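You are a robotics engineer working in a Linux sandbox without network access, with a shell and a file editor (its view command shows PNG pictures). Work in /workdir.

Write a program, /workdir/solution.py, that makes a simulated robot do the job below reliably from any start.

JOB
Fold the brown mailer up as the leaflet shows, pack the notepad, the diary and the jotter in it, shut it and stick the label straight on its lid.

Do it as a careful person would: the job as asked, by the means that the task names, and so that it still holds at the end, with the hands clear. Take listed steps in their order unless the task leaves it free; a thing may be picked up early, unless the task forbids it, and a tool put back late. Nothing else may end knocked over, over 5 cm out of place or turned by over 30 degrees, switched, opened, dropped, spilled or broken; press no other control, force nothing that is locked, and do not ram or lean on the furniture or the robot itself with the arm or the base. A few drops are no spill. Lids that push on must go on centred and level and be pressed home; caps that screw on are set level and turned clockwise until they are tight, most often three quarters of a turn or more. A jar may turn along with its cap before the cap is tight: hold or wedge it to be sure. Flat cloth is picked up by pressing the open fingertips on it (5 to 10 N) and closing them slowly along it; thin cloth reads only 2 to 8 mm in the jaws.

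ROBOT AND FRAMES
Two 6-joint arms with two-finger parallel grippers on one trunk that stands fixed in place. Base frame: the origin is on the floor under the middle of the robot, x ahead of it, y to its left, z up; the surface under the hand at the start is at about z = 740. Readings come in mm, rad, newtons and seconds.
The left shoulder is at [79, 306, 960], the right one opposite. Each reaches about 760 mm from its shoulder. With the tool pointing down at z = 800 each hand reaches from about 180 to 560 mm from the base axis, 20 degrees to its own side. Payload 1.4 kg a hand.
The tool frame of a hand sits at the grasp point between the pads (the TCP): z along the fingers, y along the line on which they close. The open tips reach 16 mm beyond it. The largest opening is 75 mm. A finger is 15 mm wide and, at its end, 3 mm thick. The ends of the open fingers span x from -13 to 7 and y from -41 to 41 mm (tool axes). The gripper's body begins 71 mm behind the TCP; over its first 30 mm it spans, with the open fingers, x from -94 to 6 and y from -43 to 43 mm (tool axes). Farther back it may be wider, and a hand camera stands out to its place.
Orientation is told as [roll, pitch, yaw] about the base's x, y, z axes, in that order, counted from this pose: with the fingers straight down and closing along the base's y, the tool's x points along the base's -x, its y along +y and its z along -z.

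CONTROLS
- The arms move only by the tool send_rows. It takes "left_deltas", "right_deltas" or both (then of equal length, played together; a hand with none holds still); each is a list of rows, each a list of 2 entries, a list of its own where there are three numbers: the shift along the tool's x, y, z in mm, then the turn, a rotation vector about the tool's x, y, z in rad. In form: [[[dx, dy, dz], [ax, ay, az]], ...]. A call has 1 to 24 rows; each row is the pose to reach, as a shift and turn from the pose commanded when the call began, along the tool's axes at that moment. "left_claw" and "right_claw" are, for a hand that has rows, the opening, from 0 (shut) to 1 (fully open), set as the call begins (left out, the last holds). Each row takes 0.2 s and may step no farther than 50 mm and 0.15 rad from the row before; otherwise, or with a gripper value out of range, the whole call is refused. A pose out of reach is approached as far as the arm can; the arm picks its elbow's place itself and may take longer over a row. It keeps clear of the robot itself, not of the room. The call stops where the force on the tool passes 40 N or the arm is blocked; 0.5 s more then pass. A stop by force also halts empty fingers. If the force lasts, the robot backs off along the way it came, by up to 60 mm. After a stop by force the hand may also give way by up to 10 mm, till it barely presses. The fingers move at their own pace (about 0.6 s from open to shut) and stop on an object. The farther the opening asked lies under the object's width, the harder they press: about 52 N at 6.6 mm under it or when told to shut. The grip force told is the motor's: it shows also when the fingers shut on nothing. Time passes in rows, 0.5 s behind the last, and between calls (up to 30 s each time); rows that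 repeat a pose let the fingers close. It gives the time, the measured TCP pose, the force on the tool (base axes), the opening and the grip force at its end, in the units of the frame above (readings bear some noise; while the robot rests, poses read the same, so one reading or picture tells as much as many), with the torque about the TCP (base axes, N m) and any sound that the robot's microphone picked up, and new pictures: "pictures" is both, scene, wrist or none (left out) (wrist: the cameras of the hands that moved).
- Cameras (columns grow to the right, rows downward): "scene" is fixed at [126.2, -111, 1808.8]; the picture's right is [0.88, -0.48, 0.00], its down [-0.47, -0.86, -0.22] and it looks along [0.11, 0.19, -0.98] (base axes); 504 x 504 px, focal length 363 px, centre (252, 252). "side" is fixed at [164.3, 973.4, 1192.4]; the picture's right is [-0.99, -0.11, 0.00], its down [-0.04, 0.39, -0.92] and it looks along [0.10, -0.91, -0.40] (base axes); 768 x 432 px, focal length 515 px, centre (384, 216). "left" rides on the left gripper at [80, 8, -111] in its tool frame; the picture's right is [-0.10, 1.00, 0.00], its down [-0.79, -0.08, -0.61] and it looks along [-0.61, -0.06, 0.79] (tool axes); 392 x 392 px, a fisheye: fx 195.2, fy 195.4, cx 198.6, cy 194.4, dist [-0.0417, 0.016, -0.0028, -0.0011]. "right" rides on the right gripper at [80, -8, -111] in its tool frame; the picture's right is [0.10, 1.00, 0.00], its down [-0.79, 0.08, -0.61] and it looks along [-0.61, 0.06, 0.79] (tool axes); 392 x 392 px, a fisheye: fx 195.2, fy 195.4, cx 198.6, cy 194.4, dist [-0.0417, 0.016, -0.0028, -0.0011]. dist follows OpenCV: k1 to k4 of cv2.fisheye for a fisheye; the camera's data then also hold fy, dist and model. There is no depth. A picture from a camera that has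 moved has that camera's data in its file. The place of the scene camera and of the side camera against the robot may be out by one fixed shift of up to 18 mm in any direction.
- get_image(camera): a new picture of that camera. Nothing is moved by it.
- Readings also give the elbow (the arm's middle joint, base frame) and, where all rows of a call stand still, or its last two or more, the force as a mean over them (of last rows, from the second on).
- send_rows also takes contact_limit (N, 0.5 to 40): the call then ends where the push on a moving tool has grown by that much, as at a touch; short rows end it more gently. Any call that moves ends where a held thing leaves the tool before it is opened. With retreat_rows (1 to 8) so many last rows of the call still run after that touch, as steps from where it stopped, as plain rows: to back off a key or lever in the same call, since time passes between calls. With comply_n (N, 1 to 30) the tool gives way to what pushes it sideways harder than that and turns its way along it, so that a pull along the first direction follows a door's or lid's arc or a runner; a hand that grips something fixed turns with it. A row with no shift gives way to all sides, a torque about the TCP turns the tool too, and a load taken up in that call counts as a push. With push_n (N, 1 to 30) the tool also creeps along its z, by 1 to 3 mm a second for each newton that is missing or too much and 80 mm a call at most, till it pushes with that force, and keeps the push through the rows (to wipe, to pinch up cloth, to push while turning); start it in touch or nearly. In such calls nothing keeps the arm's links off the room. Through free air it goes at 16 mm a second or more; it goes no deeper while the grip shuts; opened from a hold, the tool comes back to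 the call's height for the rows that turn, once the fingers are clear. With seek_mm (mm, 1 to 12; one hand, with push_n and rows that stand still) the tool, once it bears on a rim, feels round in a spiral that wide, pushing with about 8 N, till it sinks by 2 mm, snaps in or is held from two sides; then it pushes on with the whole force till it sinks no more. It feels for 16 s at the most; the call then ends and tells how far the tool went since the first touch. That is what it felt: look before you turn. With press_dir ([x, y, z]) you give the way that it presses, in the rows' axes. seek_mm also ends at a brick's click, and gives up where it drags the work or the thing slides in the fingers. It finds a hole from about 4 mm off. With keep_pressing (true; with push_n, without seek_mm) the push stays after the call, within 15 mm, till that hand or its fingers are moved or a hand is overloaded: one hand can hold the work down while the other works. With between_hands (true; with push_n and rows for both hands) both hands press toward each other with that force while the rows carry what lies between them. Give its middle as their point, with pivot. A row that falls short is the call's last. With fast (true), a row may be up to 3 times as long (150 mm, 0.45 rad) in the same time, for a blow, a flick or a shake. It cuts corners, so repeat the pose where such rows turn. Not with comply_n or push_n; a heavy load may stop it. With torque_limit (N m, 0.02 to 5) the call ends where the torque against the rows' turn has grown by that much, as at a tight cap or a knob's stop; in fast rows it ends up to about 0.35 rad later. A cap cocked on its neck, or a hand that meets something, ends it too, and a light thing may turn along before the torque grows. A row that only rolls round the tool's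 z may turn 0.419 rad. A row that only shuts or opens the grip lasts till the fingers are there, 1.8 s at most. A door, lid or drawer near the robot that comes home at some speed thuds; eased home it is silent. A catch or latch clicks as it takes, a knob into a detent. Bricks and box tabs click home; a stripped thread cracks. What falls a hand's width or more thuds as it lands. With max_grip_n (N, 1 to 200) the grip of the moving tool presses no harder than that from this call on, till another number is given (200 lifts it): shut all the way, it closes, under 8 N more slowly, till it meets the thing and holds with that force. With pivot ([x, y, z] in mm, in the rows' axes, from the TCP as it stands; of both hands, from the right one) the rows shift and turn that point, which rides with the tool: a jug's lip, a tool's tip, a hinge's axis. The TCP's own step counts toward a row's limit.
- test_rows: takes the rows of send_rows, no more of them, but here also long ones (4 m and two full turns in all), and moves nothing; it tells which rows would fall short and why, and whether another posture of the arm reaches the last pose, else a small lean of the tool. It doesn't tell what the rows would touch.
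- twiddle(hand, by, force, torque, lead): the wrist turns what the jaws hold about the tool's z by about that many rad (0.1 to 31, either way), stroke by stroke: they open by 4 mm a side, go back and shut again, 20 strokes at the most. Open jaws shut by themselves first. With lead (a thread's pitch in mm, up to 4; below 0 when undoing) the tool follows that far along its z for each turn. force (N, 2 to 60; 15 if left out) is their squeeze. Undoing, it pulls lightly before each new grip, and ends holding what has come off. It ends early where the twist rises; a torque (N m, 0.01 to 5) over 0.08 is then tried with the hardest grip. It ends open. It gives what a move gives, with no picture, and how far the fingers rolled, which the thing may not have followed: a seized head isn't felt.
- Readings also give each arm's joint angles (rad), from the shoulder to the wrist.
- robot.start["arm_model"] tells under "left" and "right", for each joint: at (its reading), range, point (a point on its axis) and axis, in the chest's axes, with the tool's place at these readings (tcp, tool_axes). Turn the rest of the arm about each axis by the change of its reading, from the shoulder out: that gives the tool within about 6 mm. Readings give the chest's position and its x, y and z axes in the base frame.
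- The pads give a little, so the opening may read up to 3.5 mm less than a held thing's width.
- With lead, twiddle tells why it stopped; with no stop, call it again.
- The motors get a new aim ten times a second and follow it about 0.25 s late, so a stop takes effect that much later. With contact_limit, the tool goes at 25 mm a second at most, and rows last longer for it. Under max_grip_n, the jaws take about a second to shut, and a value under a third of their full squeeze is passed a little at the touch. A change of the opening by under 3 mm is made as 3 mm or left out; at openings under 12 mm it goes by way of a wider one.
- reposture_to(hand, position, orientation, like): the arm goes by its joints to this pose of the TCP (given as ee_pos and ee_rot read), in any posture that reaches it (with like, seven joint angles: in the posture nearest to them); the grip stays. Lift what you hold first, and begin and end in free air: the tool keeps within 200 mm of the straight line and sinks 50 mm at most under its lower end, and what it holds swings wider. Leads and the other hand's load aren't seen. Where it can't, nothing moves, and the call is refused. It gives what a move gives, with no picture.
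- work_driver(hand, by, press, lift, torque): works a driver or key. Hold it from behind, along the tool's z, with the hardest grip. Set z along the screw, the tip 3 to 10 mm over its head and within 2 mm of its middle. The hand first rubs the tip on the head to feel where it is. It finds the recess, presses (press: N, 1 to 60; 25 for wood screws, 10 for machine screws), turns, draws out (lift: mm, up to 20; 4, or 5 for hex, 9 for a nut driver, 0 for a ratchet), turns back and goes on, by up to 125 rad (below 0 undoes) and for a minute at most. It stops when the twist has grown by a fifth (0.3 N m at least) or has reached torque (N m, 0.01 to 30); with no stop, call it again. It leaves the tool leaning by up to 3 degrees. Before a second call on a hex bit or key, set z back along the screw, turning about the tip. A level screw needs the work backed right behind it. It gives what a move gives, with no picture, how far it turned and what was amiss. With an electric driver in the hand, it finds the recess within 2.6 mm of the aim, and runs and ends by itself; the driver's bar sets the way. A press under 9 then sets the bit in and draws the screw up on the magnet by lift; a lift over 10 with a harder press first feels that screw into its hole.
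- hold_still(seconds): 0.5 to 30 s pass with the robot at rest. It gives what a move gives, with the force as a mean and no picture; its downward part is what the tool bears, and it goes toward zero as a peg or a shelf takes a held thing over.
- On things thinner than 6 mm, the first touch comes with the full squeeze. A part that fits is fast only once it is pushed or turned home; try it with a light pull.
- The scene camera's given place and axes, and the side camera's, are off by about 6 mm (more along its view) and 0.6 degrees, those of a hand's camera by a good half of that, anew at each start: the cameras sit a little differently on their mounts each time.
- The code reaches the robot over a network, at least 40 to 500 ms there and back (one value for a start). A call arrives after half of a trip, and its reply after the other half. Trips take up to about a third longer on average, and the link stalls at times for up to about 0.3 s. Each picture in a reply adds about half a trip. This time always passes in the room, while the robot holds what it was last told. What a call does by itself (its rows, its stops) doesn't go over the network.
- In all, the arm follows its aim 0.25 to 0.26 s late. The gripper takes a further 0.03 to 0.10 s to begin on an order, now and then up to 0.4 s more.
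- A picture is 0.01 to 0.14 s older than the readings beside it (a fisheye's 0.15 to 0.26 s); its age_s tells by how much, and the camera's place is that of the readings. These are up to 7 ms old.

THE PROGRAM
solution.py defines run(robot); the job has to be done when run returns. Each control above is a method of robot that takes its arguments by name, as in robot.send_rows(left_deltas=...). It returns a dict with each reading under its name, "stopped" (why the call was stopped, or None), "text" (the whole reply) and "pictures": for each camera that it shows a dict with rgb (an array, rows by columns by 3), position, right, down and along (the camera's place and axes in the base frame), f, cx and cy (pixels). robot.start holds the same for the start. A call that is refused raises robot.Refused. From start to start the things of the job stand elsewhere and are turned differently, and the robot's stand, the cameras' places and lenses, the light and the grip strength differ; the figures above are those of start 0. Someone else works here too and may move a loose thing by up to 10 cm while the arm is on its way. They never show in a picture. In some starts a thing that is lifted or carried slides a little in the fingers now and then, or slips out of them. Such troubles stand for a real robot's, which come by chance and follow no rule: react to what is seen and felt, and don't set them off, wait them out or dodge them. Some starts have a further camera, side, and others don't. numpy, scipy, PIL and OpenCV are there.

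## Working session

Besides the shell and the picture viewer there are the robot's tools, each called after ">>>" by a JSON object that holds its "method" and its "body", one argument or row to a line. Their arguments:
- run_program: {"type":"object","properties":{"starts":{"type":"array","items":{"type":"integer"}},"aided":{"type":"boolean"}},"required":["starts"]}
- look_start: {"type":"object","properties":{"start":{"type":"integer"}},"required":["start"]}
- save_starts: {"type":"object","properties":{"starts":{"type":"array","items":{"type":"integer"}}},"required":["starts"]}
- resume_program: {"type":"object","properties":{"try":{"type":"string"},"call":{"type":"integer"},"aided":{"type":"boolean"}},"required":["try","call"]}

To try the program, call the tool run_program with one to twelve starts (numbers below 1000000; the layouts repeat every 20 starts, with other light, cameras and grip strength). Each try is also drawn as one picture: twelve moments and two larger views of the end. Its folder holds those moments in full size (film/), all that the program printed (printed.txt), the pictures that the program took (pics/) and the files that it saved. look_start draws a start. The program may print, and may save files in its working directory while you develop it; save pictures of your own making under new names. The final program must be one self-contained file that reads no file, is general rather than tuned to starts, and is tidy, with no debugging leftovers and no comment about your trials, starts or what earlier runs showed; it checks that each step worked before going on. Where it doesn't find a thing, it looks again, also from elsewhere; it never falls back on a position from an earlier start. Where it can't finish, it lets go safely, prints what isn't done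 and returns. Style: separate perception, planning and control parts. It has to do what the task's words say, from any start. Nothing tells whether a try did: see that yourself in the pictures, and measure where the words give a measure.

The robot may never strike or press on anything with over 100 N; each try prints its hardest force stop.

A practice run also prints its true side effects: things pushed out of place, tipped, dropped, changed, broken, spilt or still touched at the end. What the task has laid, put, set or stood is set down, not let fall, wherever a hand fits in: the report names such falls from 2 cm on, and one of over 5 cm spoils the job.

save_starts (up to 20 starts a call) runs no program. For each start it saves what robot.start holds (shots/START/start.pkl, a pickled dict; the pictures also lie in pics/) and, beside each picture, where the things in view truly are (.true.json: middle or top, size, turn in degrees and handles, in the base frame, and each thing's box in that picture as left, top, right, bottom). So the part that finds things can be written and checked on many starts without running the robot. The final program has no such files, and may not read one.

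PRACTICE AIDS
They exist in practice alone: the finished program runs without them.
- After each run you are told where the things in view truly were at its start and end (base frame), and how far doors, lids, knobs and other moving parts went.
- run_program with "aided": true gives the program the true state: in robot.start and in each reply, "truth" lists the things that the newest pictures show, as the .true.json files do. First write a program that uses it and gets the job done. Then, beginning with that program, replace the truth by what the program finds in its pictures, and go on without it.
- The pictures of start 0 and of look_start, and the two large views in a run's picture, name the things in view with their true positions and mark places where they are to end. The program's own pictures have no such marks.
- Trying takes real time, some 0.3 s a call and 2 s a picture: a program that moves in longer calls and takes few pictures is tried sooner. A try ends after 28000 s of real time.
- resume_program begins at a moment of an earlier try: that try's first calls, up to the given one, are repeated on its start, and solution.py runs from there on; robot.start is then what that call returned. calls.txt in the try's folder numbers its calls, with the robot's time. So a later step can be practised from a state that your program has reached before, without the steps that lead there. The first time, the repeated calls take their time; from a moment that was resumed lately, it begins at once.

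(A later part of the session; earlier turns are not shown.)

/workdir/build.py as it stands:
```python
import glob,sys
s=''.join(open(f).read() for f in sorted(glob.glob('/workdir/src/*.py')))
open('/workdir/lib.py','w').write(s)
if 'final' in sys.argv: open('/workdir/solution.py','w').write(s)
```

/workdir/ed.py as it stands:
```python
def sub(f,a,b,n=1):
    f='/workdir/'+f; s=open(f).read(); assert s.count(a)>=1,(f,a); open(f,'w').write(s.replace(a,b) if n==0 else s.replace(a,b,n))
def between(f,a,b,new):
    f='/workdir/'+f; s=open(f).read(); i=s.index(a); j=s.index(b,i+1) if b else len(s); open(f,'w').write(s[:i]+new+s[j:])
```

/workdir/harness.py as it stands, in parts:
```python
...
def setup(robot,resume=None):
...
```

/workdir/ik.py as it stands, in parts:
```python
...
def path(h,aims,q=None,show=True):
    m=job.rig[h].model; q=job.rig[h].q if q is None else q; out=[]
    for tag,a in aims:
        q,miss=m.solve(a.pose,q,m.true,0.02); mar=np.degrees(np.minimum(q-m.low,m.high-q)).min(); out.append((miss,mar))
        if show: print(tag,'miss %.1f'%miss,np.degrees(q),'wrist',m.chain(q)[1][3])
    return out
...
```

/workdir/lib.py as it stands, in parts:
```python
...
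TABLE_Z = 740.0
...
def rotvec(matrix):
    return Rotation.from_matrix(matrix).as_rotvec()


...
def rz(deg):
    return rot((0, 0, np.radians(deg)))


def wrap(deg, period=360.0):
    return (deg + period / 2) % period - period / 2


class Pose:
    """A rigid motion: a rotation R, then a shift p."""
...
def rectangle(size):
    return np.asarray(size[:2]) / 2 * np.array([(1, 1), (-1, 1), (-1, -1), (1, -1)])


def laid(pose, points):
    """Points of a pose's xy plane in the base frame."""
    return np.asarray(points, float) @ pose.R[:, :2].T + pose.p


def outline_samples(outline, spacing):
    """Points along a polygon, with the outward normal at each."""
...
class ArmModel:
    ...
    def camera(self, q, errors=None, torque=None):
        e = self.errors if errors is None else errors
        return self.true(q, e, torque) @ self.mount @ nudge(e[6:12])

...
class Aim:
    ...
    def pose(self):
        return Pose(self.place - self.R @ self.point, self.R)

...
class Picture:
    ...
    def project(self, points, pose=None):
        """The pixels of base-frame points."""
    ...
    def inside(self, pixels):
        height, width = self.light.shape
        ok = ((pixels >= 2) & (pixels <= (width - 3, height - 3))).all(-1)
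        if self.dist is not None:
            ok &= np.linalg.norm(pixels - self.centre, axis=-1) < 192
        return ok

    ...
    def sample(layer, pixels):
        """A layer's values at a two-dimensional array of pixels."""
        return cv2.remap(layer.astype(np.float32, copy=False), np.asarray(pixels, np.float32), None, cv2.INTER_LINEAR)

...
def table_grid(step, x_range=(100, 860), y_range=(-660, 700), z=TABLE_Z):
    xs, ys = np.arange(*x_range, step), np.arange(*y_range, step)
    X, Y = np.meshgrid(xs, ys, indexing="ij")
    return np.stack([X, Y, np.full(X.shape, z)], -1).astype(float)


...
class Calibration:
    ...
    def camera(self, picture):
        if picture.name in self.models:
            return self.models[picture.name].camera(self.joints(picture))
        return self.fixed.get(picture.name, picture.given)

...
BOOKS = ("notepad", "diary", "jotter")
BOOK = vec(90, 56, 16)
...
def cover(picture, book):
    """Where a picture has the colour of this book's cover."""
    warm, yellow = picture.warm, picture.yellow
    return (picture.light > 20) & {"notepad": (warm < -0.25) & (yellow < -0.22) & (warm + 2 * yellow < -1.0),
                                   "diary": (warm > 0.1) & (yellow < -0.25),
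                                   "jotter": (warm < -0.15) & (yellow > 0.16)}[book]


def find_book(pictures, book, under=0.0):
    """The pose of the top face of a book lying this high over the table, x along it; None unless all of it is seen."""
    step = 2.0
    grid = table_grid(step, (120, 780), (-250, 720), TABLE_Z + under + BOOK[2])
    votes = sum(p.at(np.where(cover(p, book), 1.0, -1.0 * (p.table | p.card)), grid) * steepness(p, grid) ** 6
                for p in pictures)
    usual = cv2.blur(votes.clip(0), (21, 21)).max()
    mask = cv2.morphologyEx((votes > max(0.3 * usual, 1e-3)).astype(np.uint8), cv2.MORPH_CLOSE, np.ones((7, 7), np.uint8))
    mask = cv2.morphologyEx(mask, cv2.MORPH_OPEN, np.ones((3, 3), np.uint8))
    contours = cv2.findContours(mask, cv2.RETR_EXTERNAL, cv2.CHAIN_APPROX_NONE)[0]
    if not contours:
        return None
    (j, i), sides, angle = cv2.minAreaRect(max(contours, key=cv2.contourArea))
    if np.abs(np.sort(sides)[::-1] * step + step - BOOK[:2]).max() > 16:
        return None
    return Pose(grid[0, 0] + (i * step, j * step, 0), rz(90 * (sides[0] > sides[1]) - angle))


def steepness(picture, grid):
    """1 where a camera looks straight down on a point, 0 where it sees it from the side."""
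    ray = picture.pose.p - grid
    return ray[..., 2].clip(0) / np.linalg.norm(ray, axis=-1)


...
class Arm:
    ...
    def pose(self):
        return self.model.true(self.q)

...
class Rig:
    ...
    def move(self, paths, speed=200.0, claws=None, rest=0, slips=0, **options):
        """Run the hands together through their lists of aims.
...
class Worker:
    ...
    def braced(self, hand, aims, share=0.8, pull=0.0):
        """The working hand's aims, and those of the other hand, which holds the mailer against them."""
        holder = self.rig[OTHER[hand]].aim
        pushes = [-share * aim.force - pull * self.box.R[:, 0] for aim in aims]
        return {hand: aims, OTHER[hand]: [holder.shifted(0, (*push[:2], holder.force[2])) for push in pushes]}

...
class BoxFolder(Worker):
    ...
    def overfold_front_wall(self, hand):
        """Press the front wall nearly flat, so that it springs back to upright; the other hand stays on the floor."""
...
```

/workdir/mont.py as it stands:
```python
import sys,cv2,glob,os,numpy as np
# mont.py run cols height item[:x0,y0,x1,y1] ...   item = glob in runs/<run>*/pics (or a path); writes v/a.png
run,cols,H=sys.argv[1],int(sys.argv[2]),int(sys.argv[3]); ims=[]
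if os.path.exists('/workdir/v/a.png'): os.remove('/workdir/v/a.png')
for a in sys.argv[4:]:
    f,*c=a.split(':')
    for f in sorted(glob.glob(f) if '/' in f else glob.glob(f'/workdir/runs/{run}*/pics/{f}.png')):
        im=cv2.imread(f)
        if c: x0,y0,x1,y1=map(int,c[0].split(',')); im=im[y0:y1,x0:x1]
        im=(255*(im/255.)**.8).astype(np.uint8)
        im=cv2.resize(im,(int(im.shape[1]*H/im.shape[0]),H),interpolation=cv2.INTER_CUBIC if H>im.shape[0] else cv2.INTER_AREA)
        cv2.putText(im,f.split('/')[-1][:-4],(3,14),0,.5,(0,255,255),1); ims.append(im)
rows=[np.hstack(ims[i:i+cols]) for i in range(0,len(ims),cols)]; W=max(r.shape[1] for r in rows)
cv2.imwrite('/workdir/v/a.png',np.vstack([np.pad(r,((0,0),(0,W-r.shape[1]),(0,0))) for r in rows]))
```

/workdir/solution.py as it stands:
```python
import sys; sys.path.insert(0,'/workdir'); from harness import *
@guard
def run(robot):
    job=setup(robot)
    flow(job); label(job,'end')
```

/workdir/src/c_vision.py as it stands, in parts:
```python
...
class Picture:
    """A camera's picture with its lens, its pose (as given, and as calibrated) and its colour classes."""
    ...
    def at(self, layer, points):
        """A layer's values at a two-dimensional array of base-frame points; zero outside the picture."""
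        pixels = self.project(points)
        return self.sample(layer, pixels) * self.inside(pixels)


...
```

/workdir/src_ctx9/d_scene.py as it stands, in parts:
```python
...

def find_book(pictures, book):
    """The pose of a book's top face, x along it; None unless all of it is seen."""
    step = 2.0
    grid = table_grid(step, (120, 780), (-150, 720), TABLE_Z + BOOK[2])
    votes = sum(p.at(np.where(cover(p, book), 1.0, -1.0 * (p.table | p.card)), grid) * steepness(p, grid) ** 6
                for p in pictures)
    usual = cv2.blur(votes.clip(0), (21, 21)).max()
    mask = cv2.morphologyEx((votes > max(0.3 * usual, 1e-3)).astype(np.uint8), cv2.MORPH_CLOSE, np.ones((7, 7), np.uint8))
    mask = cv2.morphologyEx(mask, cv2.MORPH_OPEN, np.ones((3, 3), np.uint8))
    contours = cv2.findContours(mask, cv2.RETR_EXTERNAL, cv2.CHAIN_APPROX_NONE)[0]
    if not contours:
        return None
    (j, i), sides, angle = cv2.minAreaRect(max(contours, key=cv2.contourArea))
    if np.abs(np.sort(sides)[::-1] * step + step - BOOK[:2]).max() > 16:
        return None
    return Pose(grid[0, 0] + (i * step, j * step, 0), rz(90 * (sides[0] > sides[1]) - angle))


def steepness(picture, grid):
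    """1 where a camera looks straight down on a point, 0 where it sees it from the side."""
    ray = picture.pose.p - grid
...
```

View /workdir/v/a.png

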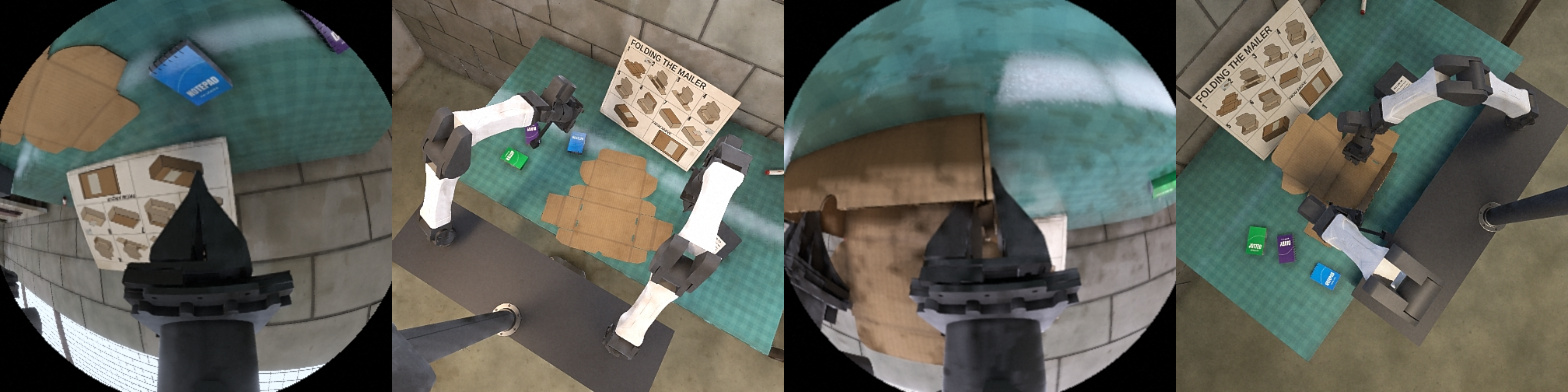

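```bash
cd /workdir && sed -n 1,75p src/c_vision.py; cat > t50.py <<'E'
import pickle,glob,cv2,numpy as np,sys
from harness import *
def load(run,n):
    """pictures with calibrated poses"""
    d=glob.glob(f'runs/{run}*')[0]; job=pickle.load(open(f'{d}/ck_1.pkl','rb'))[1]; out=[]
    for k in n:
        f=glob.glob(f'{d}/pics/p{k:03d}_*.pkl')[0]; c=f.split('_')[-1][:-4]; D=pickle.load(open(f,'rb'))
        p=Picture(c,D['pic'],job.rig.gains[c]); p.pose=job.scene.calibration.camera(p); p.rgb0=D['pic']['rgb']; p.truth=D['truth']; out.append(p)
    return job,out
if __name__=='__main__':
    job,P=load('114_start1',(66,67))
    grid=table_grid(1,(500,660),(60,220),TABLE_Z+16); ims=[]
    for p in P:
        ims.append(np.dstack([p.at(p.rgb0[...,c].astype(np.float32),grid) for c in (2,1,0)]))
        ims.append(255*np.dstack([p.at(m.astype(np.float32),grid) for m in (cover(p,'notepad'),p.table,p.card)]))
    cv2.imwrite('v/a.png',cv2.resize(np.hstack(ims),None,fx=2,fy=2))
E
python3 t50.py
```

```text
# =============================================================================
# Perception
# =============================================================================

TABLE_TINT = vec(-0.41, 0.04)       # log(red / green) and log(green / blue) of the teal table top


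def tints(rgb):
    red, green, blue = np.moveaxis(rgb, -1, 0)
    return np.log(red / green), np.log(green / blue)


def white_balance(rgb):
    """The gains that take a camera's colour cast out, found from the table top."""
    warm, yellow = tints(np.asarray(rgb, np.float32)[::2, ::2] + 2.0)
    table = (np.abs(warm - TABLE_TINT[0]) < 0.2) & (np.abs(yellow - TABLE_TINT[1]) < 0.15)
    if table.sum() < 500:
        return np.ones(3, np.float32)
    return np.exp(vec(TABLE_TINT[0] - np.median(warm[table]), 0, np.median(yellow[table]) - TABLE_TINT[1]), dtype=np.float32)


class Picture:
    """A camera's picture with its lens, its pose (as given, and as calibrated) and its colour classes."""

    def __init__(self, name, data, gains):
        self.name = name
        self.rgb = np.asarray(data["rgb"])
        axes = np.column_stack([data["right"], data["down"], data["along"]])
        self.given = self.pose = Pose(data["position"], Rotation.from_matrix(axes).as_matrix())
        self.focal = vec(data["f"], data.get("fy", data["f"]))
        self.centre = vec(data["cx"], data["cy"]) - 0.5
        self.dist = np.array(data["dist"], float) if data.get("model") == "fisheye" else None
        self.smooth = (cv2.GaussianBlur(self.rgb.astype(np.float32), (0, 0), 0.6) + 2.0) * gains
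        self.light = self.smooth.mean(2)
        self.warm, self.yellow = warm, yellow = tints(self.smooth)
        teal = warm < np.interp(self.light, (50, 100), (-0.17, -0.07))
        self.table = teal & (warm > -0.8) & (yellow > -0.2) & (yellow < 0.2) & (self.light > 22)
        self.card = (warm > 0.11) & (warm + yellow > 0.33) & (yellow > 0.15) & (self.light > 25)
        self.evidence = cv2.resize(self.card.astype(np.float32) - self.table, None, fx=0.5, fy=0.5,
                                   interpolation=cv2.INTER_AREA)

    def project(self, points, pose=None):
        """The pixels of base-frame points."""
        pose = pose or self.pose
        local = (np.asarray(points, float) - pose.p) @ pose.R
        if self.dist is None:
            return self.centre + self.focal * local[..., :2] / np.maximum(local[..., 2:], 1.0)
        radius = np.hypot(local[..., 0], local[..., 1]) + 1e-9
        angle = np.arctan2(radius, local[..., 2])
        return self.centre + self.focal * local[..., :2] * (self._bent(np.minimum(angle, 1.7)) / radius)[..., None]

    def _bent(self, angle):
        k, t = self.dist, angle * angle
        return angle * (1 + t * (k[0] + t * (k[1] + t * (k[2] + t * k[3]))))

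    def inside(self, pixels):
        height, width = self.light.shape
        ok = ((pixels >= 2) & (pixels <= (width - 3, height - 3))).all(-1)
        if self.dist is not None:
            ok &= np.linalg.norm(pixels - self.centre, axis=-1) < 192
        return ok

    @staticmethod
    def sample(layer, pixels):
        """A layer's values at a two-dimensional array of pixels."""
        return cv2.remap(layer.astype(np.float32, copy=False), np.asarray(pixels, np.float32), None, cv2.INTER_LINEAR)

    def at(self, layer, points):
        """A layer's values at a two-dimensional array of base-frame points; zero outside the picture."""
        pixels = self.project(points)
        return self.sample(layer, pixels) * self.inside(pixels)

[ WARN:0@0.764] global loadsave.cpp:1063 imwrite_ Unsupported depth image for selected encoder is fallbacked to CV_8U.
```

View /workdir/v/a.png

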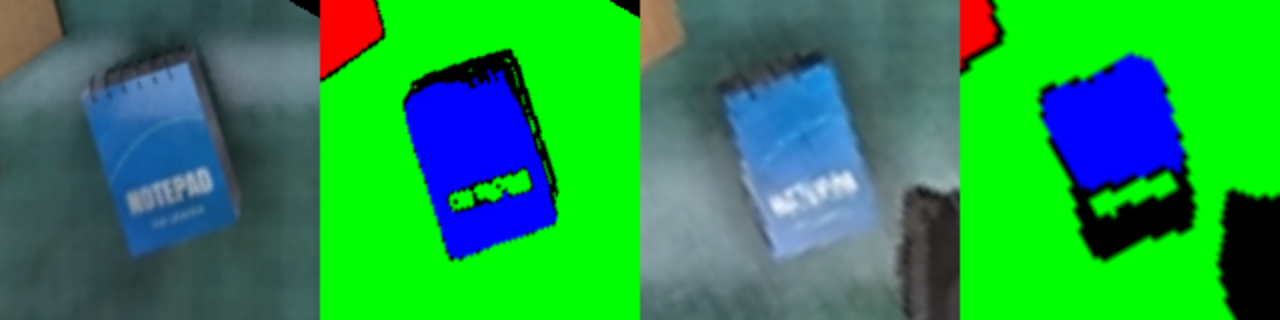

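```bash
cd /workdir && cp lib.py lib_old.py && python3 - <<'E'
from ed import *
between('src/d_scene.py','def find_book(','def steepness(','''def find_book(pictures, book):
    """The pose of the top face of a book lying on the table, x along it; None unless all of it is seen."""
    step = 2.0
    grid = table_grid(step, (120, 780), (-250, 720), TABLE_Z + BOOK[2])
    votes = np.array([p.at(np.where(cover(p, book), 1.0, -1.0 * (p.table | p.card)), grid) * steepness(p, grid) ** 6
                      for p in pictures])
    mask = (votes.sum(0) > 0.1 * np.abs(votes).sum(0) + 0.01).astype(np.uint8)
    mask = cv2.morphologyEx(mask, cv2.MORPH_OPEN, np.ones((2, 2), np.uint8), anchor=(0, 0))
    mask = cv2.morphologyEx(mask, cv2.MORPH_CLOSE, np.ones((9, 9), np.uint8))
    mask = cv2.morphologyEx(mask, cv2.MORPH_OPEN, np.ones((5, 5), np.uint8))
    best = (16.0, None)
    for contour in cv2.findContours(mask, cv2.RETR_EXTERNAL, cv2.CHAIN_APPROX_NONE)[0]:
        (j, i), sides, angle = cv2.minAreaRect(contour)
        misfit = np.abs(np.sort(sides)[::-1] * step + step - BOOK[:2]).max()
        if misfit < best[0]:
            best = (misfit, Pose(grid[0, 0] + (i * step, j * step, 0), rz(90 * (sides[0] > sides[1]) - angle)))
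    return best[1]


''')
sub('src/d_scene.py','''    mask = cv2.morphologyEx(mask, cv2.MORPH_OPEN, np.ones((2, 2), np.uint8), anchor=(0, 0))
''','')
E
python3 build.py; cat > t51.py <<'E'
from t50 import *
import lib_old,re
rows=[]
for d in sorted(glob.glob('runs/114*')+glob.glob('runs/105*')):
    job=pickle.load(open(f'{d}/ck_1.pkl','rb'))[1]
    fs=sorted(glob.glob(f'{d}/pics/p*.pkl')); sets=[]; 
    D=[(int(re.search(r'p(\d+)_',f)[1]),f.split('_')[-1][:-4],pickle.load(open(f,'rb'))) for f in fs if int(re.search(r'/p(\d+)_',f)[1])<360]
    def pic(x):
        p=Picture(x[1],x[2]['pic'],job.rig.gains[x[1]]); p.pose=job.scene.calibration.camera(p); return p
    sv=[x for x in D if x[0]<=38]
    sets.append(('survey',[x for x in sv if x[0]>4 and not (x[1]=='scene' and x[0]<30)]))
    for i,x in enumerate(D):
        if x[0]>38 and x[1]=='left':
            if 'look_at' in x[2]['where']: sets.append(('look',D[i:i+2]))
            elif 'fetch' in x[2]['where']: sets.append(('fetch',[x]))
    for tag,S in sets:
        P=[pic(x) for x in S]; T={t['name']:t for x in S for t in x[2]['truth'] or []}
        for b in BOOKS:
            if b not in T or T[b]['centre'][2]>749: continue
            t=T[b]; c=job.offset(t['centre']); 
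            if tag!='survey' and np.linalg.norm((P[0].pose.p-c)[:2])>170: continue
            o=[]
            for f in (lib_old.find_book,find_book):
                p=f(P,b); o+= [np.nan]*2 if p is None else [np.linalg.norm((p.p-c)[:2]),abs(wrap(p.yaw-t['yaw']-job.offset.yaw,180))]
            rows.append(o)
            if np.isnan(o).any() or max(o[2],o[3]*1.5)>6: print(d[5:],tag,S[0][0],b,np.round(o))
rows=np.array(rows); print(len(rows),np.nanmean(rows,0).round(2),np.isnan(rows).sum(0))
E
python3 t51.py
```

```text
105_start11 look 63 notepad [nan nan  3.  1.]Traceback (most recent call last):
  File "/workdir/t51.py", line 5, in <module>
    job=pickle.load(open(f'{d}/ck_1.pkl','rb'))[1]
                    ~~~~^^^^^^^^^^^^^^^^^^^^^^
FileNotFoundError: [Errno 2] No such file or directory: 'runs/105_start15/ck_1.pkl'
```

```bash
cd /workdir && sed -i "s/^    job=pickle.load(open(f'{d}\/ck_1.pkl','rb'))\[1\]/    if not os.path.exists(f'{d}\/ck_1.pkl'): continue\n&/" t51.py && python3 t51.py
```

```text
105_start11 look 63 notepad [nan nan  3.  1.]
105_start4 survey 6 jotter [7. 0. 6. 5.]
105_start4 look 40 notepad [nan nan nan nan]
105_start4 look 63 jotter [ 4.  1. nan nan]
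105_start4 fetch 274 diary [nan nan nan nan]
105_start4 look 314 jotter [  4.   1. 507.  84.]
114_start0 look 54 diary [6. 2. 6. 2.]
114_start0 look 64 diary [6. 2. 6. 2.]
114_start0 look 78 jotter [nan nan nan nan]
114_start0 look 313 jotter [nan nan nan nan]
114_start1 look 66 notepad [nan nan  2.  1.]
114_start1 look 66 diary [1. 4. 2. 6.]
114_start1 look 66 jotter [ 4.  0. nan nan]
114_start1 look 75 jotter [ 3.  0. nan nan]
114_start2 look 53 diary [7. 4. 6. 3.]
114_start2 look 63 notepad [6. 2. 7. 0.]
114_start2 look 63 diary [6. 0. 6. 0.]
114_start3 survey 6 jotter [9. 1. 9. 4.]
114_start3 look 50 jotter [nan nan nan nan]
114_start6 look 63 notepad [nan nan nan nan]
114_start6 look 63 diary [ 9.  2. nan nan]
111 [3.28 0.89 8.08 1.7 ] [ 8  8 10 10]
```

```bash
cd /workdir && cat > t52.py <<'E'
from t50 import *
rows=[]
for run,n,b in (('105_start4',(63,64),'jotter'),('114_start1',(66,67),'jotter'),('114_start0',(78,79),'jotter'),('114_start3',(50,51),'jotter'),('114_start6',(63,64),'notepad'),('105_start4',(314,315),'jotter')):
    job,P=load(run,n); t={t['name']:t for p in P for t in p.truth}[b]; c=job.offset(t['centre'])
    grid=table_grid(1,(c[0]-80,c[0]+79.5),(c[1]-80,c[1]+79.5),TABLE_Z+16); ims=[]
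    for p in P:
        ims.append(np.dstack([p.at(p.rgb0[...,c].astype(np.float32),grid) for c in (2,1,0)]))
        ims.append(255*np.dstack([p.at(m.astype(np.float32),grid) for m in (cover(p,b),p.table,p.card)]))
    rows.append(np.hstack(ims))
cv2.imwrite('v/a.png',np.hstack([np.vstack(rows[:3]),np.vstack(rows[3:])]).astype(np.uint8))
E
python3 t52.py
```

```text
(no output)
```

View /workdir/v/a.png

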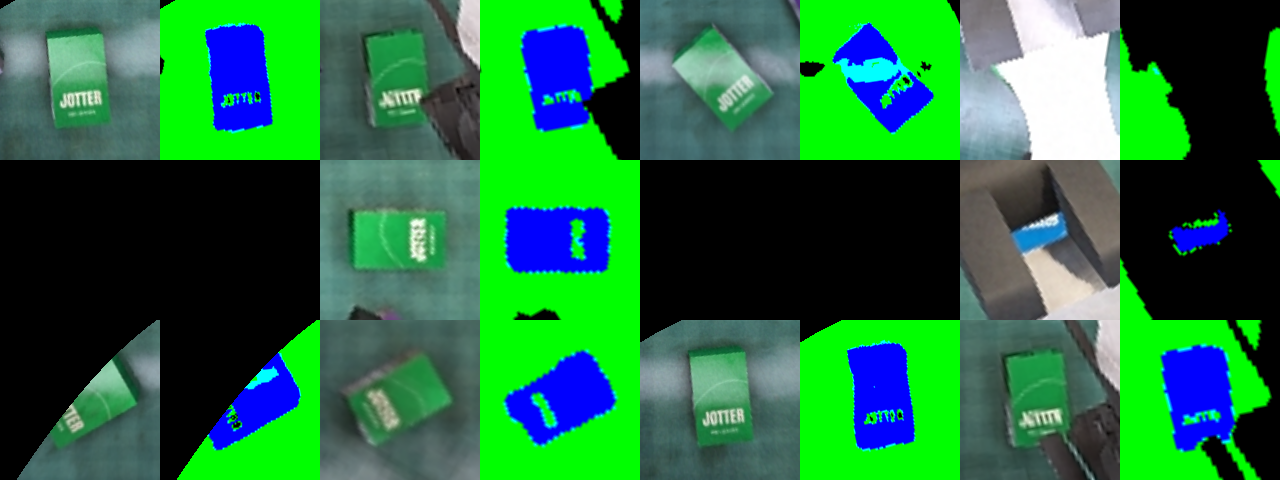

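```bash
cd /workdir && python3 - <<'E'
from ed import *
between('src/d_scene.py','def find_book(','def steepness(','''def find_book(pictures, book):
    """The pose of the top face of a book lying on the table, x along it; None unless enough of it is seen."""
    step, votes = 2.0, []
    grid = table_grid(step, (120, 780), (-250, 720), TABLE_Z + BOOK[2])
    for p in pictures:
        own = cover(p, book)
        clear = np.maximum(*(p.at((p.table | p.card) & ~own, grid - (0, 0, depth)) for depth in (0, BOOK[2] - 3)))
        votes.append((p.at(own, grid) - 2 * clear).clip(-1, 1) * steepness(p, grid) ** 6)
    evidence = sum(votes) / (sum(map(np.abs, votes)) + 0.03)
    seed = grid[np.unravel_index(cv2.blur(evidence.clip(0), (25, 25)).argmax(), evidence.shape)]
    points, normals = outline_samples(rectangle(BOOK), step)

    def placed(x):
        return Pose(seed + (x[0], x[1], 0), rz(x[2]))

    def ring(x, gaps):
        cells = (laid(placed(x), points + np.reshape(gaps, (-1, 1, 1)) * normals) - grid[0, 0]) / step
        return Picture.sample(evidence, cells[..., 1::-1]).mean(0)

    def blur(x):
        return (ring(x, (2, 4, 7)) - ring(x, (-2, -4, -7, -12))).mean()

    shifts = range(-24, 25, 8)
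    x = np.array(min(((a, b, yaw) for a in shifts for b in shifts for yaw in range(0, 180, 15)), key=blur), float)
    x = minimize(blur, x, method="Nelder-Mead", options={"initial_simplex": x + 4 * np.eye(4, 3), "xatol": 0.1}).x
    sides = np.array([[ring(x, (5, 9))[normals[:, axis] * sign > 0.9].mean() for sign in (1, -1)] for axis in (0, 1)])
    bounded = sides.min(1).max() < -0.4 and sides.max() < 0.2
    return placed(x) if bounded and ring(x, (-5, -12, -20)).mean() > 0.3 else None


''')
E
python3 build.py; time python3 t51.py
```

```text
105_start11 look 63 notepad [nan nan  3.  1.]
105_start4 look 40 notepad [nan nan nan nan]
105_start4 fetch 274 diary [nan nan nan nan]
114_start0 look 78 jotter [nan nan  6.  0.]
114_start0 look 313 jotter [nan nan  6.  1.]
114_start1 survey 6 notepad [ 3.  0. nan nan]
114_start1 look 66 notepad [nan nan  4.  0.]
114_start3 look 50 jotter [nan nan  2.  2.]
114_start6 look 63 notepad [nan nan nan nan]
111 [3.28 0.89 2.49 0.72] [8 8 4 4]
real	2m56.053s
user	2m38.298s
sys	0m20.914s
```

```bash
cd /workdir && cat > t52.py <<'E'
from t50 import *
import re
rows=[]
d='114_start1'
ns=sorted(int(re.search(r'/p(\d+)_',f)[1]) for f in glob.glob(f'runs/{d}/pics/p0[0-3]*.pkl')); ns=[n for n in ns if 4<n<=38]
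job,P=load(d,ns); print([(n,p.name) for n,p in zip(ns,P)]); b='notepad'
t={t['name']:t for p in P for t in p.truth}[b]; c=job.offset(t['centre'])
grid=table_grid(1,(c[0]-70,c[0]+69.5),(c[1]-70,c[1]+69.5),TABLE_Z+16); ims=[]
for p in P:
    if p.inside(p.project(c)): ims.append(np.vstack([np.dstack([p.at(p.rgb0[...,c].astype(np.float32),grid) for c in (2,1,0)]),255*np.dstack([p.at(m.astype(np.float32),grid) for m in (cover(p,b),p.table,p.card)])])); print(p.name,round(steepness(p,c)**6,2),end='; ')
cv2.imwrite('v/a.png',np.hstack(ims)[:,-1960:].astype(np.uint8))
E
python3 t52.py
```

```text
[(6, 'left'), (7, 'right'), (9, 'left'), (10, 'right'), (12, 'left'), (13, 'right'), (15, 'left'), (16, 'right'), (18, 'left'), (19, 'right'), (21, 'left'), (22, 'right'), (24, 'left'), (25, 'right'), (27, 'left'), (28, 'right'), (30, 'scene'), (32, 'scene'), (33, 'left'), (34, 'right'), (36, 'scene'), (37, 'left'), (38, 'right')]
left 0.08; right 0.01; right 0.0; left 0.03; right 0.0; left 0.05; right 0.0; left 0.08; right 0.0; left 0.03; right 0.0; left 0.0; right 0.0; left 0.01; right 0.0; scene 0.45; scene 0.45; left 0.06; right 0.01; scene 0.45; left 0.21; right 0.03; 
```

View /workdir/v/a.png

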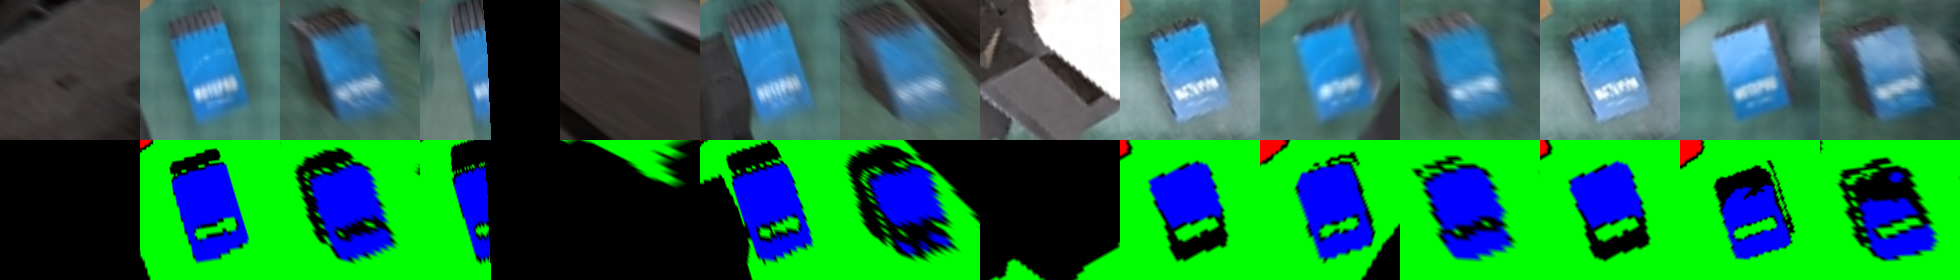

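```bash
cd /workdir && python3 - <<'E'
from ed import *
sub('src/d_scene.py','''        clear = np.maximum(*(p.at((p.table | p.card) & ~own, grid - (0, 0, depth)) for depth in (0, BOOK[2] - 3)))
''','''        clear = [p.at((p.table | p.card) & ~own, grid - (0, 0, depth)) for depth in (0, BOOK[2] - 3)]
        clear = np.maximum(*(cv2.morphologyEx(layer, cv2.MORPH_OPEN, lettering) for layer in clear))
''')
sub('src/d_scene.py','''    step, votes = 2.0, []
''','''    step, lettering, votes = 2.0, np.ones((9, 9), np.uint8), []
''')
E
python3 build.py; sed -i 's/for f in (lib_old.find_book,find_book)/for f in (lambda *a:None,find_book)/; s/if np.isnan(o).any() or/if np.isnan(o[2]) or/' t51.py; (python3 t51.py > t51.out 2>&1 &) ; cat > solution.py <<'E'
import sys; sys.path.insert(0,'/workdir'); from harness import *
@guard
def run(robot):
    job=setup(robot,('114_start6',155)); WATCH['overfold_front_wall']=('side','left')
    w=job(BoxFolder); w.overfold_front_wall('left')
E
sed -n '150,170p' runs/114_start6/calls.txt | cut -c1-100; sed -n '236,247p' runs/114_start3/calls.txt | cut -c1-150; ls runs/114_start6/ck | sort -n | tr '\n' ' ' | tail -c 200
```

```text
150 212.0 s send_rows
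151 213.3 s send_rows
152 214.3 s send_rows
153 214.4 s get_image
154 214.6 s get_image
155 214.7 s get_image
156 218.4 s send_rows
157 219.4 s send_rows
158 221.0 s send_rows
159 223.2 s send_rows
160 224.2 s send_rows
161 229.1 s send_rows
162 233.0 s send_rows
163 234.4 s send_rows
164 234.5 s get_image
165 234.7 s get_image
166 234.8 s get_image
167 237.3 s send_rows
168 238.3 s send_rows
169 243.2 s send_rows
170 247.0 s send_rows
236 338.3 s send_rows
237 340.4 s send_rows
238 342.0 s send_rows
239 343.2 s send_rows
240 346.5 s send_rows
241 348.3 s send_rows
242 350.8 s send_rows
243 352.1 s send_rows
244 353.6 s send_rows
245 354.9 s send_rows
246 356.8 s send_rows
247 356.8 s get_image
139.pkl 140.pkl 144.pkl 148.pkl 149.pkl 150.pkl 151.pkl 155.pkl 156.pkl 157.pkl 158.pkl 159.pkl 160.pkl 161.pkl 162.pkl 166.pkl 167.pkl 168.pkl 169.pkl 170.pkl 174.pkl 175.pkl 176.pkl 177.pkl 178.pkl 
```

>>> {"method": "resume_program", "body": {
  "try": "runs/114_start6",
  "call": 155,
  "aided": true
}}

```text
start 6: the program ran to its end; ended at 237 s after 24 calls; force stops 0; side effects: order box is still touched; picture: runs/115_start6/film.png
truly, at the start (base frame, mm): brown mailer middle [308.0, 43.0, 741.0], turned -94.0 degrees; notepad middle [228.0, 411.0, 748.0], turned -172.0 degrees; brown mailer inside top [312.0, 43.0, 743.0], turned -94.0 degrees; diary middle [419.0, 458.0, 748.0], turned -47.0 degrees; jotter middle [546.0, 340.0, 748.0], turned 119.0 degrees; label middle [406.0, -203.0, 815.0], turned -95.0 degrees; brown mailer front wall middle [221.0, 48.0, 741.0], turned to 0.0 degrees (shut 90.0, open 0.0); brown mailer left inner wall middle [321.0, 244.0, 741.0], turned to 0.0 degrees (shut 90.0, open 0.0); brown mailer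 left wall top middle [319.0, 212.0, 741.0], turned to 0.0 degrees (shut 90.0, open 0.0); brown mailer right front ear middle [213.0, -82.0, 741.0], turned to -0.0 degrees (shut 90.0, open 0.0); brown mailer right outer wall middle [299.0, -94.0, 741.0], turned to 0.0 degrees (shut 90.0, open 0.0); brown mailer back wall middle [396.0, 37.0, 741.0], turned to -0.0 degrees (shut 90.0, open 0.0); brown mailer left outer wall middle [317.0, 180.0, 741.0], turned to 0.0 degrees (shut 90.0, open 0.0); brown mailer right wall top middle [297.0, -127.0, 741.0], turned to 0.0 degrees (shut 90.0, open 0.0); brown mailer left front ear middle [230.0, 179.0, 741.0], turned to -0.0 degrees (shut 90.0, open 0.0); brown mailer left back ear middle [403.0, 168.0, 741.0], turned to 0.0 degrees (shut 90.0, open 0.0)
truly, at the end (base frame, mm): brown mailer middle [377.0, 149.0, 741.0], turned -85.0 degrees; notepad middle [264.0, 453.0, 748.0], turned -172.0 degrees; brown mailer inside top [381.0, 149.0, 743.0], turned -85.0 degrees; diary middle [419.0, 458.0, 748.0], turned -47.0 degrees; jotter middle [517.0, 497.0, 748.0], turned 120.0 degrees; label middle [406.0, -203.0, 815.0], turned -95.0 degrees; brown mailer right outer wall middle [389.0, 12.0, 742.0], turned to 0.2 degrees (shut 90.0, open 0.0); brown mailer right back ear middle [469.0, 25.0, 759.0], turned to 0.1 degrees (shut 90.0, open 0.0); brown mailer back wall middle [458.0, 156.0, 760.0], turned to 39.7 degrees (shut 90.0, open 0.0); brown mailer left front ear middle [291.0, 272.0, 764.0], turned to 0.0 degrees (shut 90.0, open 0.0); brown mailer right wall top middle [392.0, -21.0, 742.0], turned to -0.0 degrees (shut 90.0, open 0.0); brown mailer right front ear middle [314.0, 11.0, 764.0], turned to 0.1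 degrees (shut 90.0, open 0.0); brown mailer front wall middle [302.0, 142.0, 765.0], turned to 54.2 degrees (shut 90.0, open 0.0); brown mailer right inner wall middle [395.0, -52.0, 742.0], turned to -0.0 degrees (shut 90.0, open 0.0); brown mailer right lid wing middle [536.0, 44.0, 816.0], turned to 0.3 degrees (shut 90.0, open 0.0); brown mailer lid middle [524.0, 162.0, 815.0], turned to 0.1 degrees (shut 90.0, open 0.0)
truly, parts that move: brown mailer front wall turns from 90 (shut) to 0 (open) degrees: 0 at the start, 0 to 98.6 on the way, 54.2 at the end; brown mailer left inner wall turns from 90 (shut) to 0 (open) degrees: 0 at the start, 0 to 0 on the way, -0 at the end; brown mailer left wall top turns from 90 (shut) to 0 (open) degrees: 0 at the start, 0 to 0 on the way, -0 at the end; brown mailer right front ear turns from 90 (shut) to 0 (open) degrees: -0 at the start, -0 to 0.1 on the way, 0.1 at the end; brown mailer right outer wall turns from 90 (shut) to 0 (open) degrees: 0 at the start, 0 to 0.4 on the way, 0.2 at the end; brown mailer back wall turns from 90 (shut) to 0 (open) degrees: -0 at the start, -0 to 82.7 on the way, 39.7 at the end; brown mailer left outer wall turns from 90 (shut) to 0 (open) degrees: 0 at the start, 0 to 0.6 on the way, 0.5 at the end; brown mailer right wall top turns from 90 (shut) to 0 (open) degrees: 0 at the start, 0 to 0 on the way, -0 at the end
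```

```bash
cd /workdir && cat t51.out; ./lg 115 30 | cut -c1-200; ls runs/115*/pics/*.png | xargs -n1 basename | tr '\n' ' '
```

```text
/workdir/t51.py:28: RuntimeWarning: Mean of empty slice
  rows=np.array(rows); print(len(rows),np.nanmean(rows,0).round(2),np.isnan(rows).sum(0))
105_start4 look 40 notepad [nan nan nan nan]
105_start4 fetch 274 diary [nan nan nan nan]
114_start0 look 78 jotter [nan nan  6.  0.]
114_start1 look 66 diary [nan nan  1.  4.]
114_start6 look 63 notepad [nan nan nan nan]
111 [ nan  nan 2.48 0.7 ] [111 111   3   3]
#### 115_start6
resumed at 155 off 0.4
 [156] overfold_front_wall l [-124 42 101] e[-4 2 1] F[4 1 0] w0 | r [22 -59 47] e[-3 -4 -3] F[-6 -3 2] w0
 [158] overfold_front_wall (388,149,5)
 [159] touch l [-125 42 101] e[-5 2 1] F[1 0 2] w0 | r [23 -57 9] e[-2 -2 -3] F[2 1 1] w0
 [161] touch (388,149,5)
 [162] touch l [-125 42 101] e[-5 2 1] F[1 0 2] w0 | r [25 -55 4] e[-0 -0 4] F[-1 -1 3] w0
 [164] touch (388,150,6)
 [165] press l [-125 42 101] e[-5 2 1] F[0 -0 1] w0 | r [22 -62 -2] e[-2 -7 -5] F[-1 0 21] w0
 [167] press (388,150,6)
 [168] overfold_front_wall l [-125 22 43] e[-5 2 1] F[0 2 2] w0 | r [22 -62 -2] e[-3 -7 -6] F[1 -0 20] w0
 [170] overfold_front_wall (388,150,6)
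 [171] overfold_front_wall l [3 41 2] e[17 21 -15] F[0 3 23] w0 | r [24 -60 -1] e[-1 -5 -4] F[-3 -1 20] w0
 [173] overfold_front_wall (388,151,5) front=58 ERR(-1,-2,0)
 [174] overfold_front_wall l [-105 23 50] e[-1 3 2] F[4 -0 -1] w0 | r [24 -60 -0] e[-1 -5 -4] F[-3 -0 20] w0
 [176] overfold_front_wall (388,150,5) front=54
 [177] overfold_front_wall l [-101 91 102] e[-1 1 2] F[0 -2 -2] w0 | r [24 -60 -0] e[-1 -5 -4] F[-3 -2 21] w0
 [179] overfold_front_wall (388,150,5)
END
182_right.png 184_side.png 185_left.png 187_side.png 188_left.png 190_side.png 191_left.png 194_side.png 195_left.png 197_side.png 198_left.png 200_side.png 201_left.png 203_side.png 204_left.png 207_side.png 208_left.png p157_overfold_front_wall_side.png p158_overfold_front_wall_left.png p160_touch_side.png p161_touch_left.png p163_touch_side.png p164_touch_left.png p166_press_side.png p167_press_left.png p169_overfold_front_wall_side.png p170_overfold_front_wall_left.png p172_overfold_front_wall_side.png p173_overfold_front_wall_left.png p175_overfold_front_wall_side.png p176_overfold_front_wall_left.png p178_overfold_front_wall_side.png p179_overfold_front_wall_left.png 
```

```bash
cd /workdir && cat > solution.py <<'E'
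import sys; sys.path.insert(0,'/workdir'); from harness import *
@guard
def run(robot):
    job=setup(robot,('114_start6',160)); WATCH['go']=('side','left'); SKIP.discard('go')
    w=job(BoxFolder); go(w,job.rig)
def go(w,rig):
    hand='left'; turn=(0,0,25)
    def on(angle, moment=0.0, gap=2.0):
        backward, _, tangent = ry(angle).T
        return w.aim(hand, vec(-59, 20, CARD / 2) - 47 * backward - gap * tangent, turn, moment / 47 * (tangent + 0.3 * backward))
    for step in ((60, 0, 20), (75, 200, 14), (90, 400, 12), (110, 450, 9), (130, 500, 5)):
        rig.move(w.braced(hand,[on(*step)]),speed=80)
        a=rig[hand]; print('   q',np.degrees(a.q),'aimq',np.degrees(a.aim_q),'rot err',np.degrees(rotvec(a.pose.R@a.aim.R.T)),'lim',np.degrees(a.model.low),np.degrees(a.model.high))
E
```

```text
(no output)
```

>>> {"method": "resume_program", "body": {
  "try": "runs/114_start6",
  "call": 160,
  "aided": true
}}

```text
start 6: the program ran to its end; ended at 228 s after 10 calls; force stops 0; side effects: order box is still touched; order box front is still touched; picture: runs/116_start6/film.png
truly, at the start (base frame, mm): brown mailer middle [308.0, 43.0, 741.0], turned -94.0 degrees; notepad middle [228.0, 411.0, 748.0], turned -172.0 degrees; brown mailer inside top [312.0, 43.0, 743.0], turned -94.0 degrees; diary middle [419.0, 458.0, 748.0], turned -47.0 degrees; jotter middle [546.0, 340.0, 748.0], turned 119.0 degrees; label middle [406.0, -203.0, 815.0], turned -95.0 degrees; brown mailer front wall middle [221.0, 48.0, 741.0], turned to 0.0 degrees (shut 90.0, open 0.0); brown mailer left inner wall middle [321.0, 244.0, 741.0], turned to 0.0 degrees (shut 90.0, open 0.0); brown mailer left wall top middle [319.0, 212.0, 741.0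], turned to 0.0 degrees (shut 90.0, open 0.0); brown mailer right front ear middle [213.0, -82.0, 741.0], turned to -0.0 degrees (shut 90.0, open 0.0); brown mailer right outer wall middle [299.0, -94.0, 741.0], turned to 0.0 degrees (shut 90.0, open 0.0); brown mailer back wall middle [396.0, 37.0, 741.0], turned to -0.0 degrees (shut 90.0, open 0.0); brown mailer left outer wall middle [317.0, 180.0, 741.0], turned to 0.0 degrees (shut 90.0, open 0.0); brown mailer right wall top middle [297.0, -127.0, 741.0], turned to 0.0 degrees (shut 90.0, open 0.0); brown mailer left front ear middle [230.0, 179.0, 741.0], turned to -0.0 degrees (shut 90.0, open 0.0); brown mailer left back ear middle [403.0, 168.0, 741.0], turned to 0.0 degrees (shut 90.0, open 0.0)
truly, at the end (base frame, mm): brown mailer middle [379.0, 149.0, 741.0], turned -85.0 degrees; notepad middle [264.0, 453.0, 748.0], turned -172.0 degrees; brown mailer inside top [383.0, 149.0, 743.0], turned -85.0 degrees; diary middle [419.0, 458.0, 748.0], turned -47.0 degrees; jotter middle [517.0, 497.0, 748.0], turned 120.0 degrees; label middle [406.0, -203.0, 815.0], turned -95.0 degrees; brown mailer front wall middle [305.0, 143.0, 766.0], turned to 59.1 degrees (shut 90.0, open 0.0); brown mailer right outer wall middle [390.0, 12.0, 742.0], turned to 0.2 degrees (shut 90.0, open 0.0); brown mailer right back ear middle [469.0, 25.0, 759.0], turned to 0.1 degrees (shut 90.0, open 0.0); brown mailer back wall middle [460.0, 156.0, 760.0], turned to 39.6 degrees (shut 90.0, open 0.0); brown mailer right wall top middle [392.0, -20.0, 742.0], turned to -0.0 degrees (shut 90.0, open 0.0); brown mailer right front ear middle [316.0, 13.0, 765.0], turned to 0.1 degrees (shut 90.0, open 0.0); brown mailer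 left front ear middle [295.0, 274.0, 765.0], turned to 0.0 degrees (shut 90.0, open 0.0); brown mailer right inner wall middle [395.0, -52.0, 742.0], turned to -0.0 degrees (shut 90.0, open 0.0); brown mailer right lid wing middle [536.0, 43.0, 816.0], turned to 0.3 degrees (shut 90.0, open 0.0); brown mailer lid middle [526.0, 161.0, 815.0], turned to 0.1 degrees (shut 90.0, open 0.0)
truly, parts that move: brown mailer front wall turns from 90 (shut) to 0 (open) degrees: 0 at the start, 0 to 59.1 on the way, 59.1 at the end; brown mailer left inner wall turns from 90 (shut) to 0 (open) degrees: 0 at the start, 0 to 0 on the way, -0 at the end; brown mailer left wall top turns from 90 (shut) to 0 (open) degrees: 0 at the start, 0 to 0 on the way, -0 at the end; brown mailer right front ear turns from 90 (shut) to 0 (open) degrees: -0 at the start, -0 to 0.1 on the way, 0.1 at the end; brown mailer right outer wall turns from 90 (shut) to 0 (open) degrees: 0 at the start, 0 to 0.3 on the way, 0.2 at the end; brown mailer back wall turns from 90 (shut) to 0 (open) degrees: -0 at the start, -0 to 39.8 on the way, 39.6 at the end; brown mailer left outer wall turns from 90 (shut) to 0 (open) degrees: 0 at the start, 0 to 0.5 on the way, 0.5 at the end; brown mailer right wall top turns from 90 (shut) to 0 (open) degrees: 0 at the start, 0 to 0 on the way, -0 at the end
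```

```bash
cd /workdir && ./lg 116 30 | cut -c1-170 | sed -E 's/\| r.*//'; python3 mont.py 116 5 300 'p*go_left:60,40,340,320' 'p*go_side:200,60,520,380'
```

```text
#### 116_start6
resumed at 160 off 0.4
 [161] go l [-114 21 35] e[-14 1 3] F[-6 0 4] w0 
 [163] go (388,150,5) front=47
 q [ 14. 18. 138. 20. 66. 18.] aimq [ 13. 19. 137. 18. 66. 18.] rot err [ 0. 2. -0.] lim [-148. -88. 2. -88. 2. -118.] [173. 118. 175. 88. 178. 118.]
 [164] go: stopped in row 2 (right hand): the arm was blocked (hand on something outside); the commanded pose is now the measured one
 BLOCKED stopped in row 2 (right hand): the arm was blocked (hand on something go
 [164] go l [-96 22 49] e[0 0 0] F[-0 0 -0] w0 
 [166] go (390,151,5) front=59 ERR(-3,-3,1)
EXC Blocked stopped in row 2 (right hand): the arm was blocked (hand on something outside); the commanded pose is now the measured one [('go', 12)]
 [166] at exc l [-96 22 49] e[0 0 0] F[-0 0 -0] w0 
 [170] exc (390,151,5) ERR(-3,-3,1)
END
```

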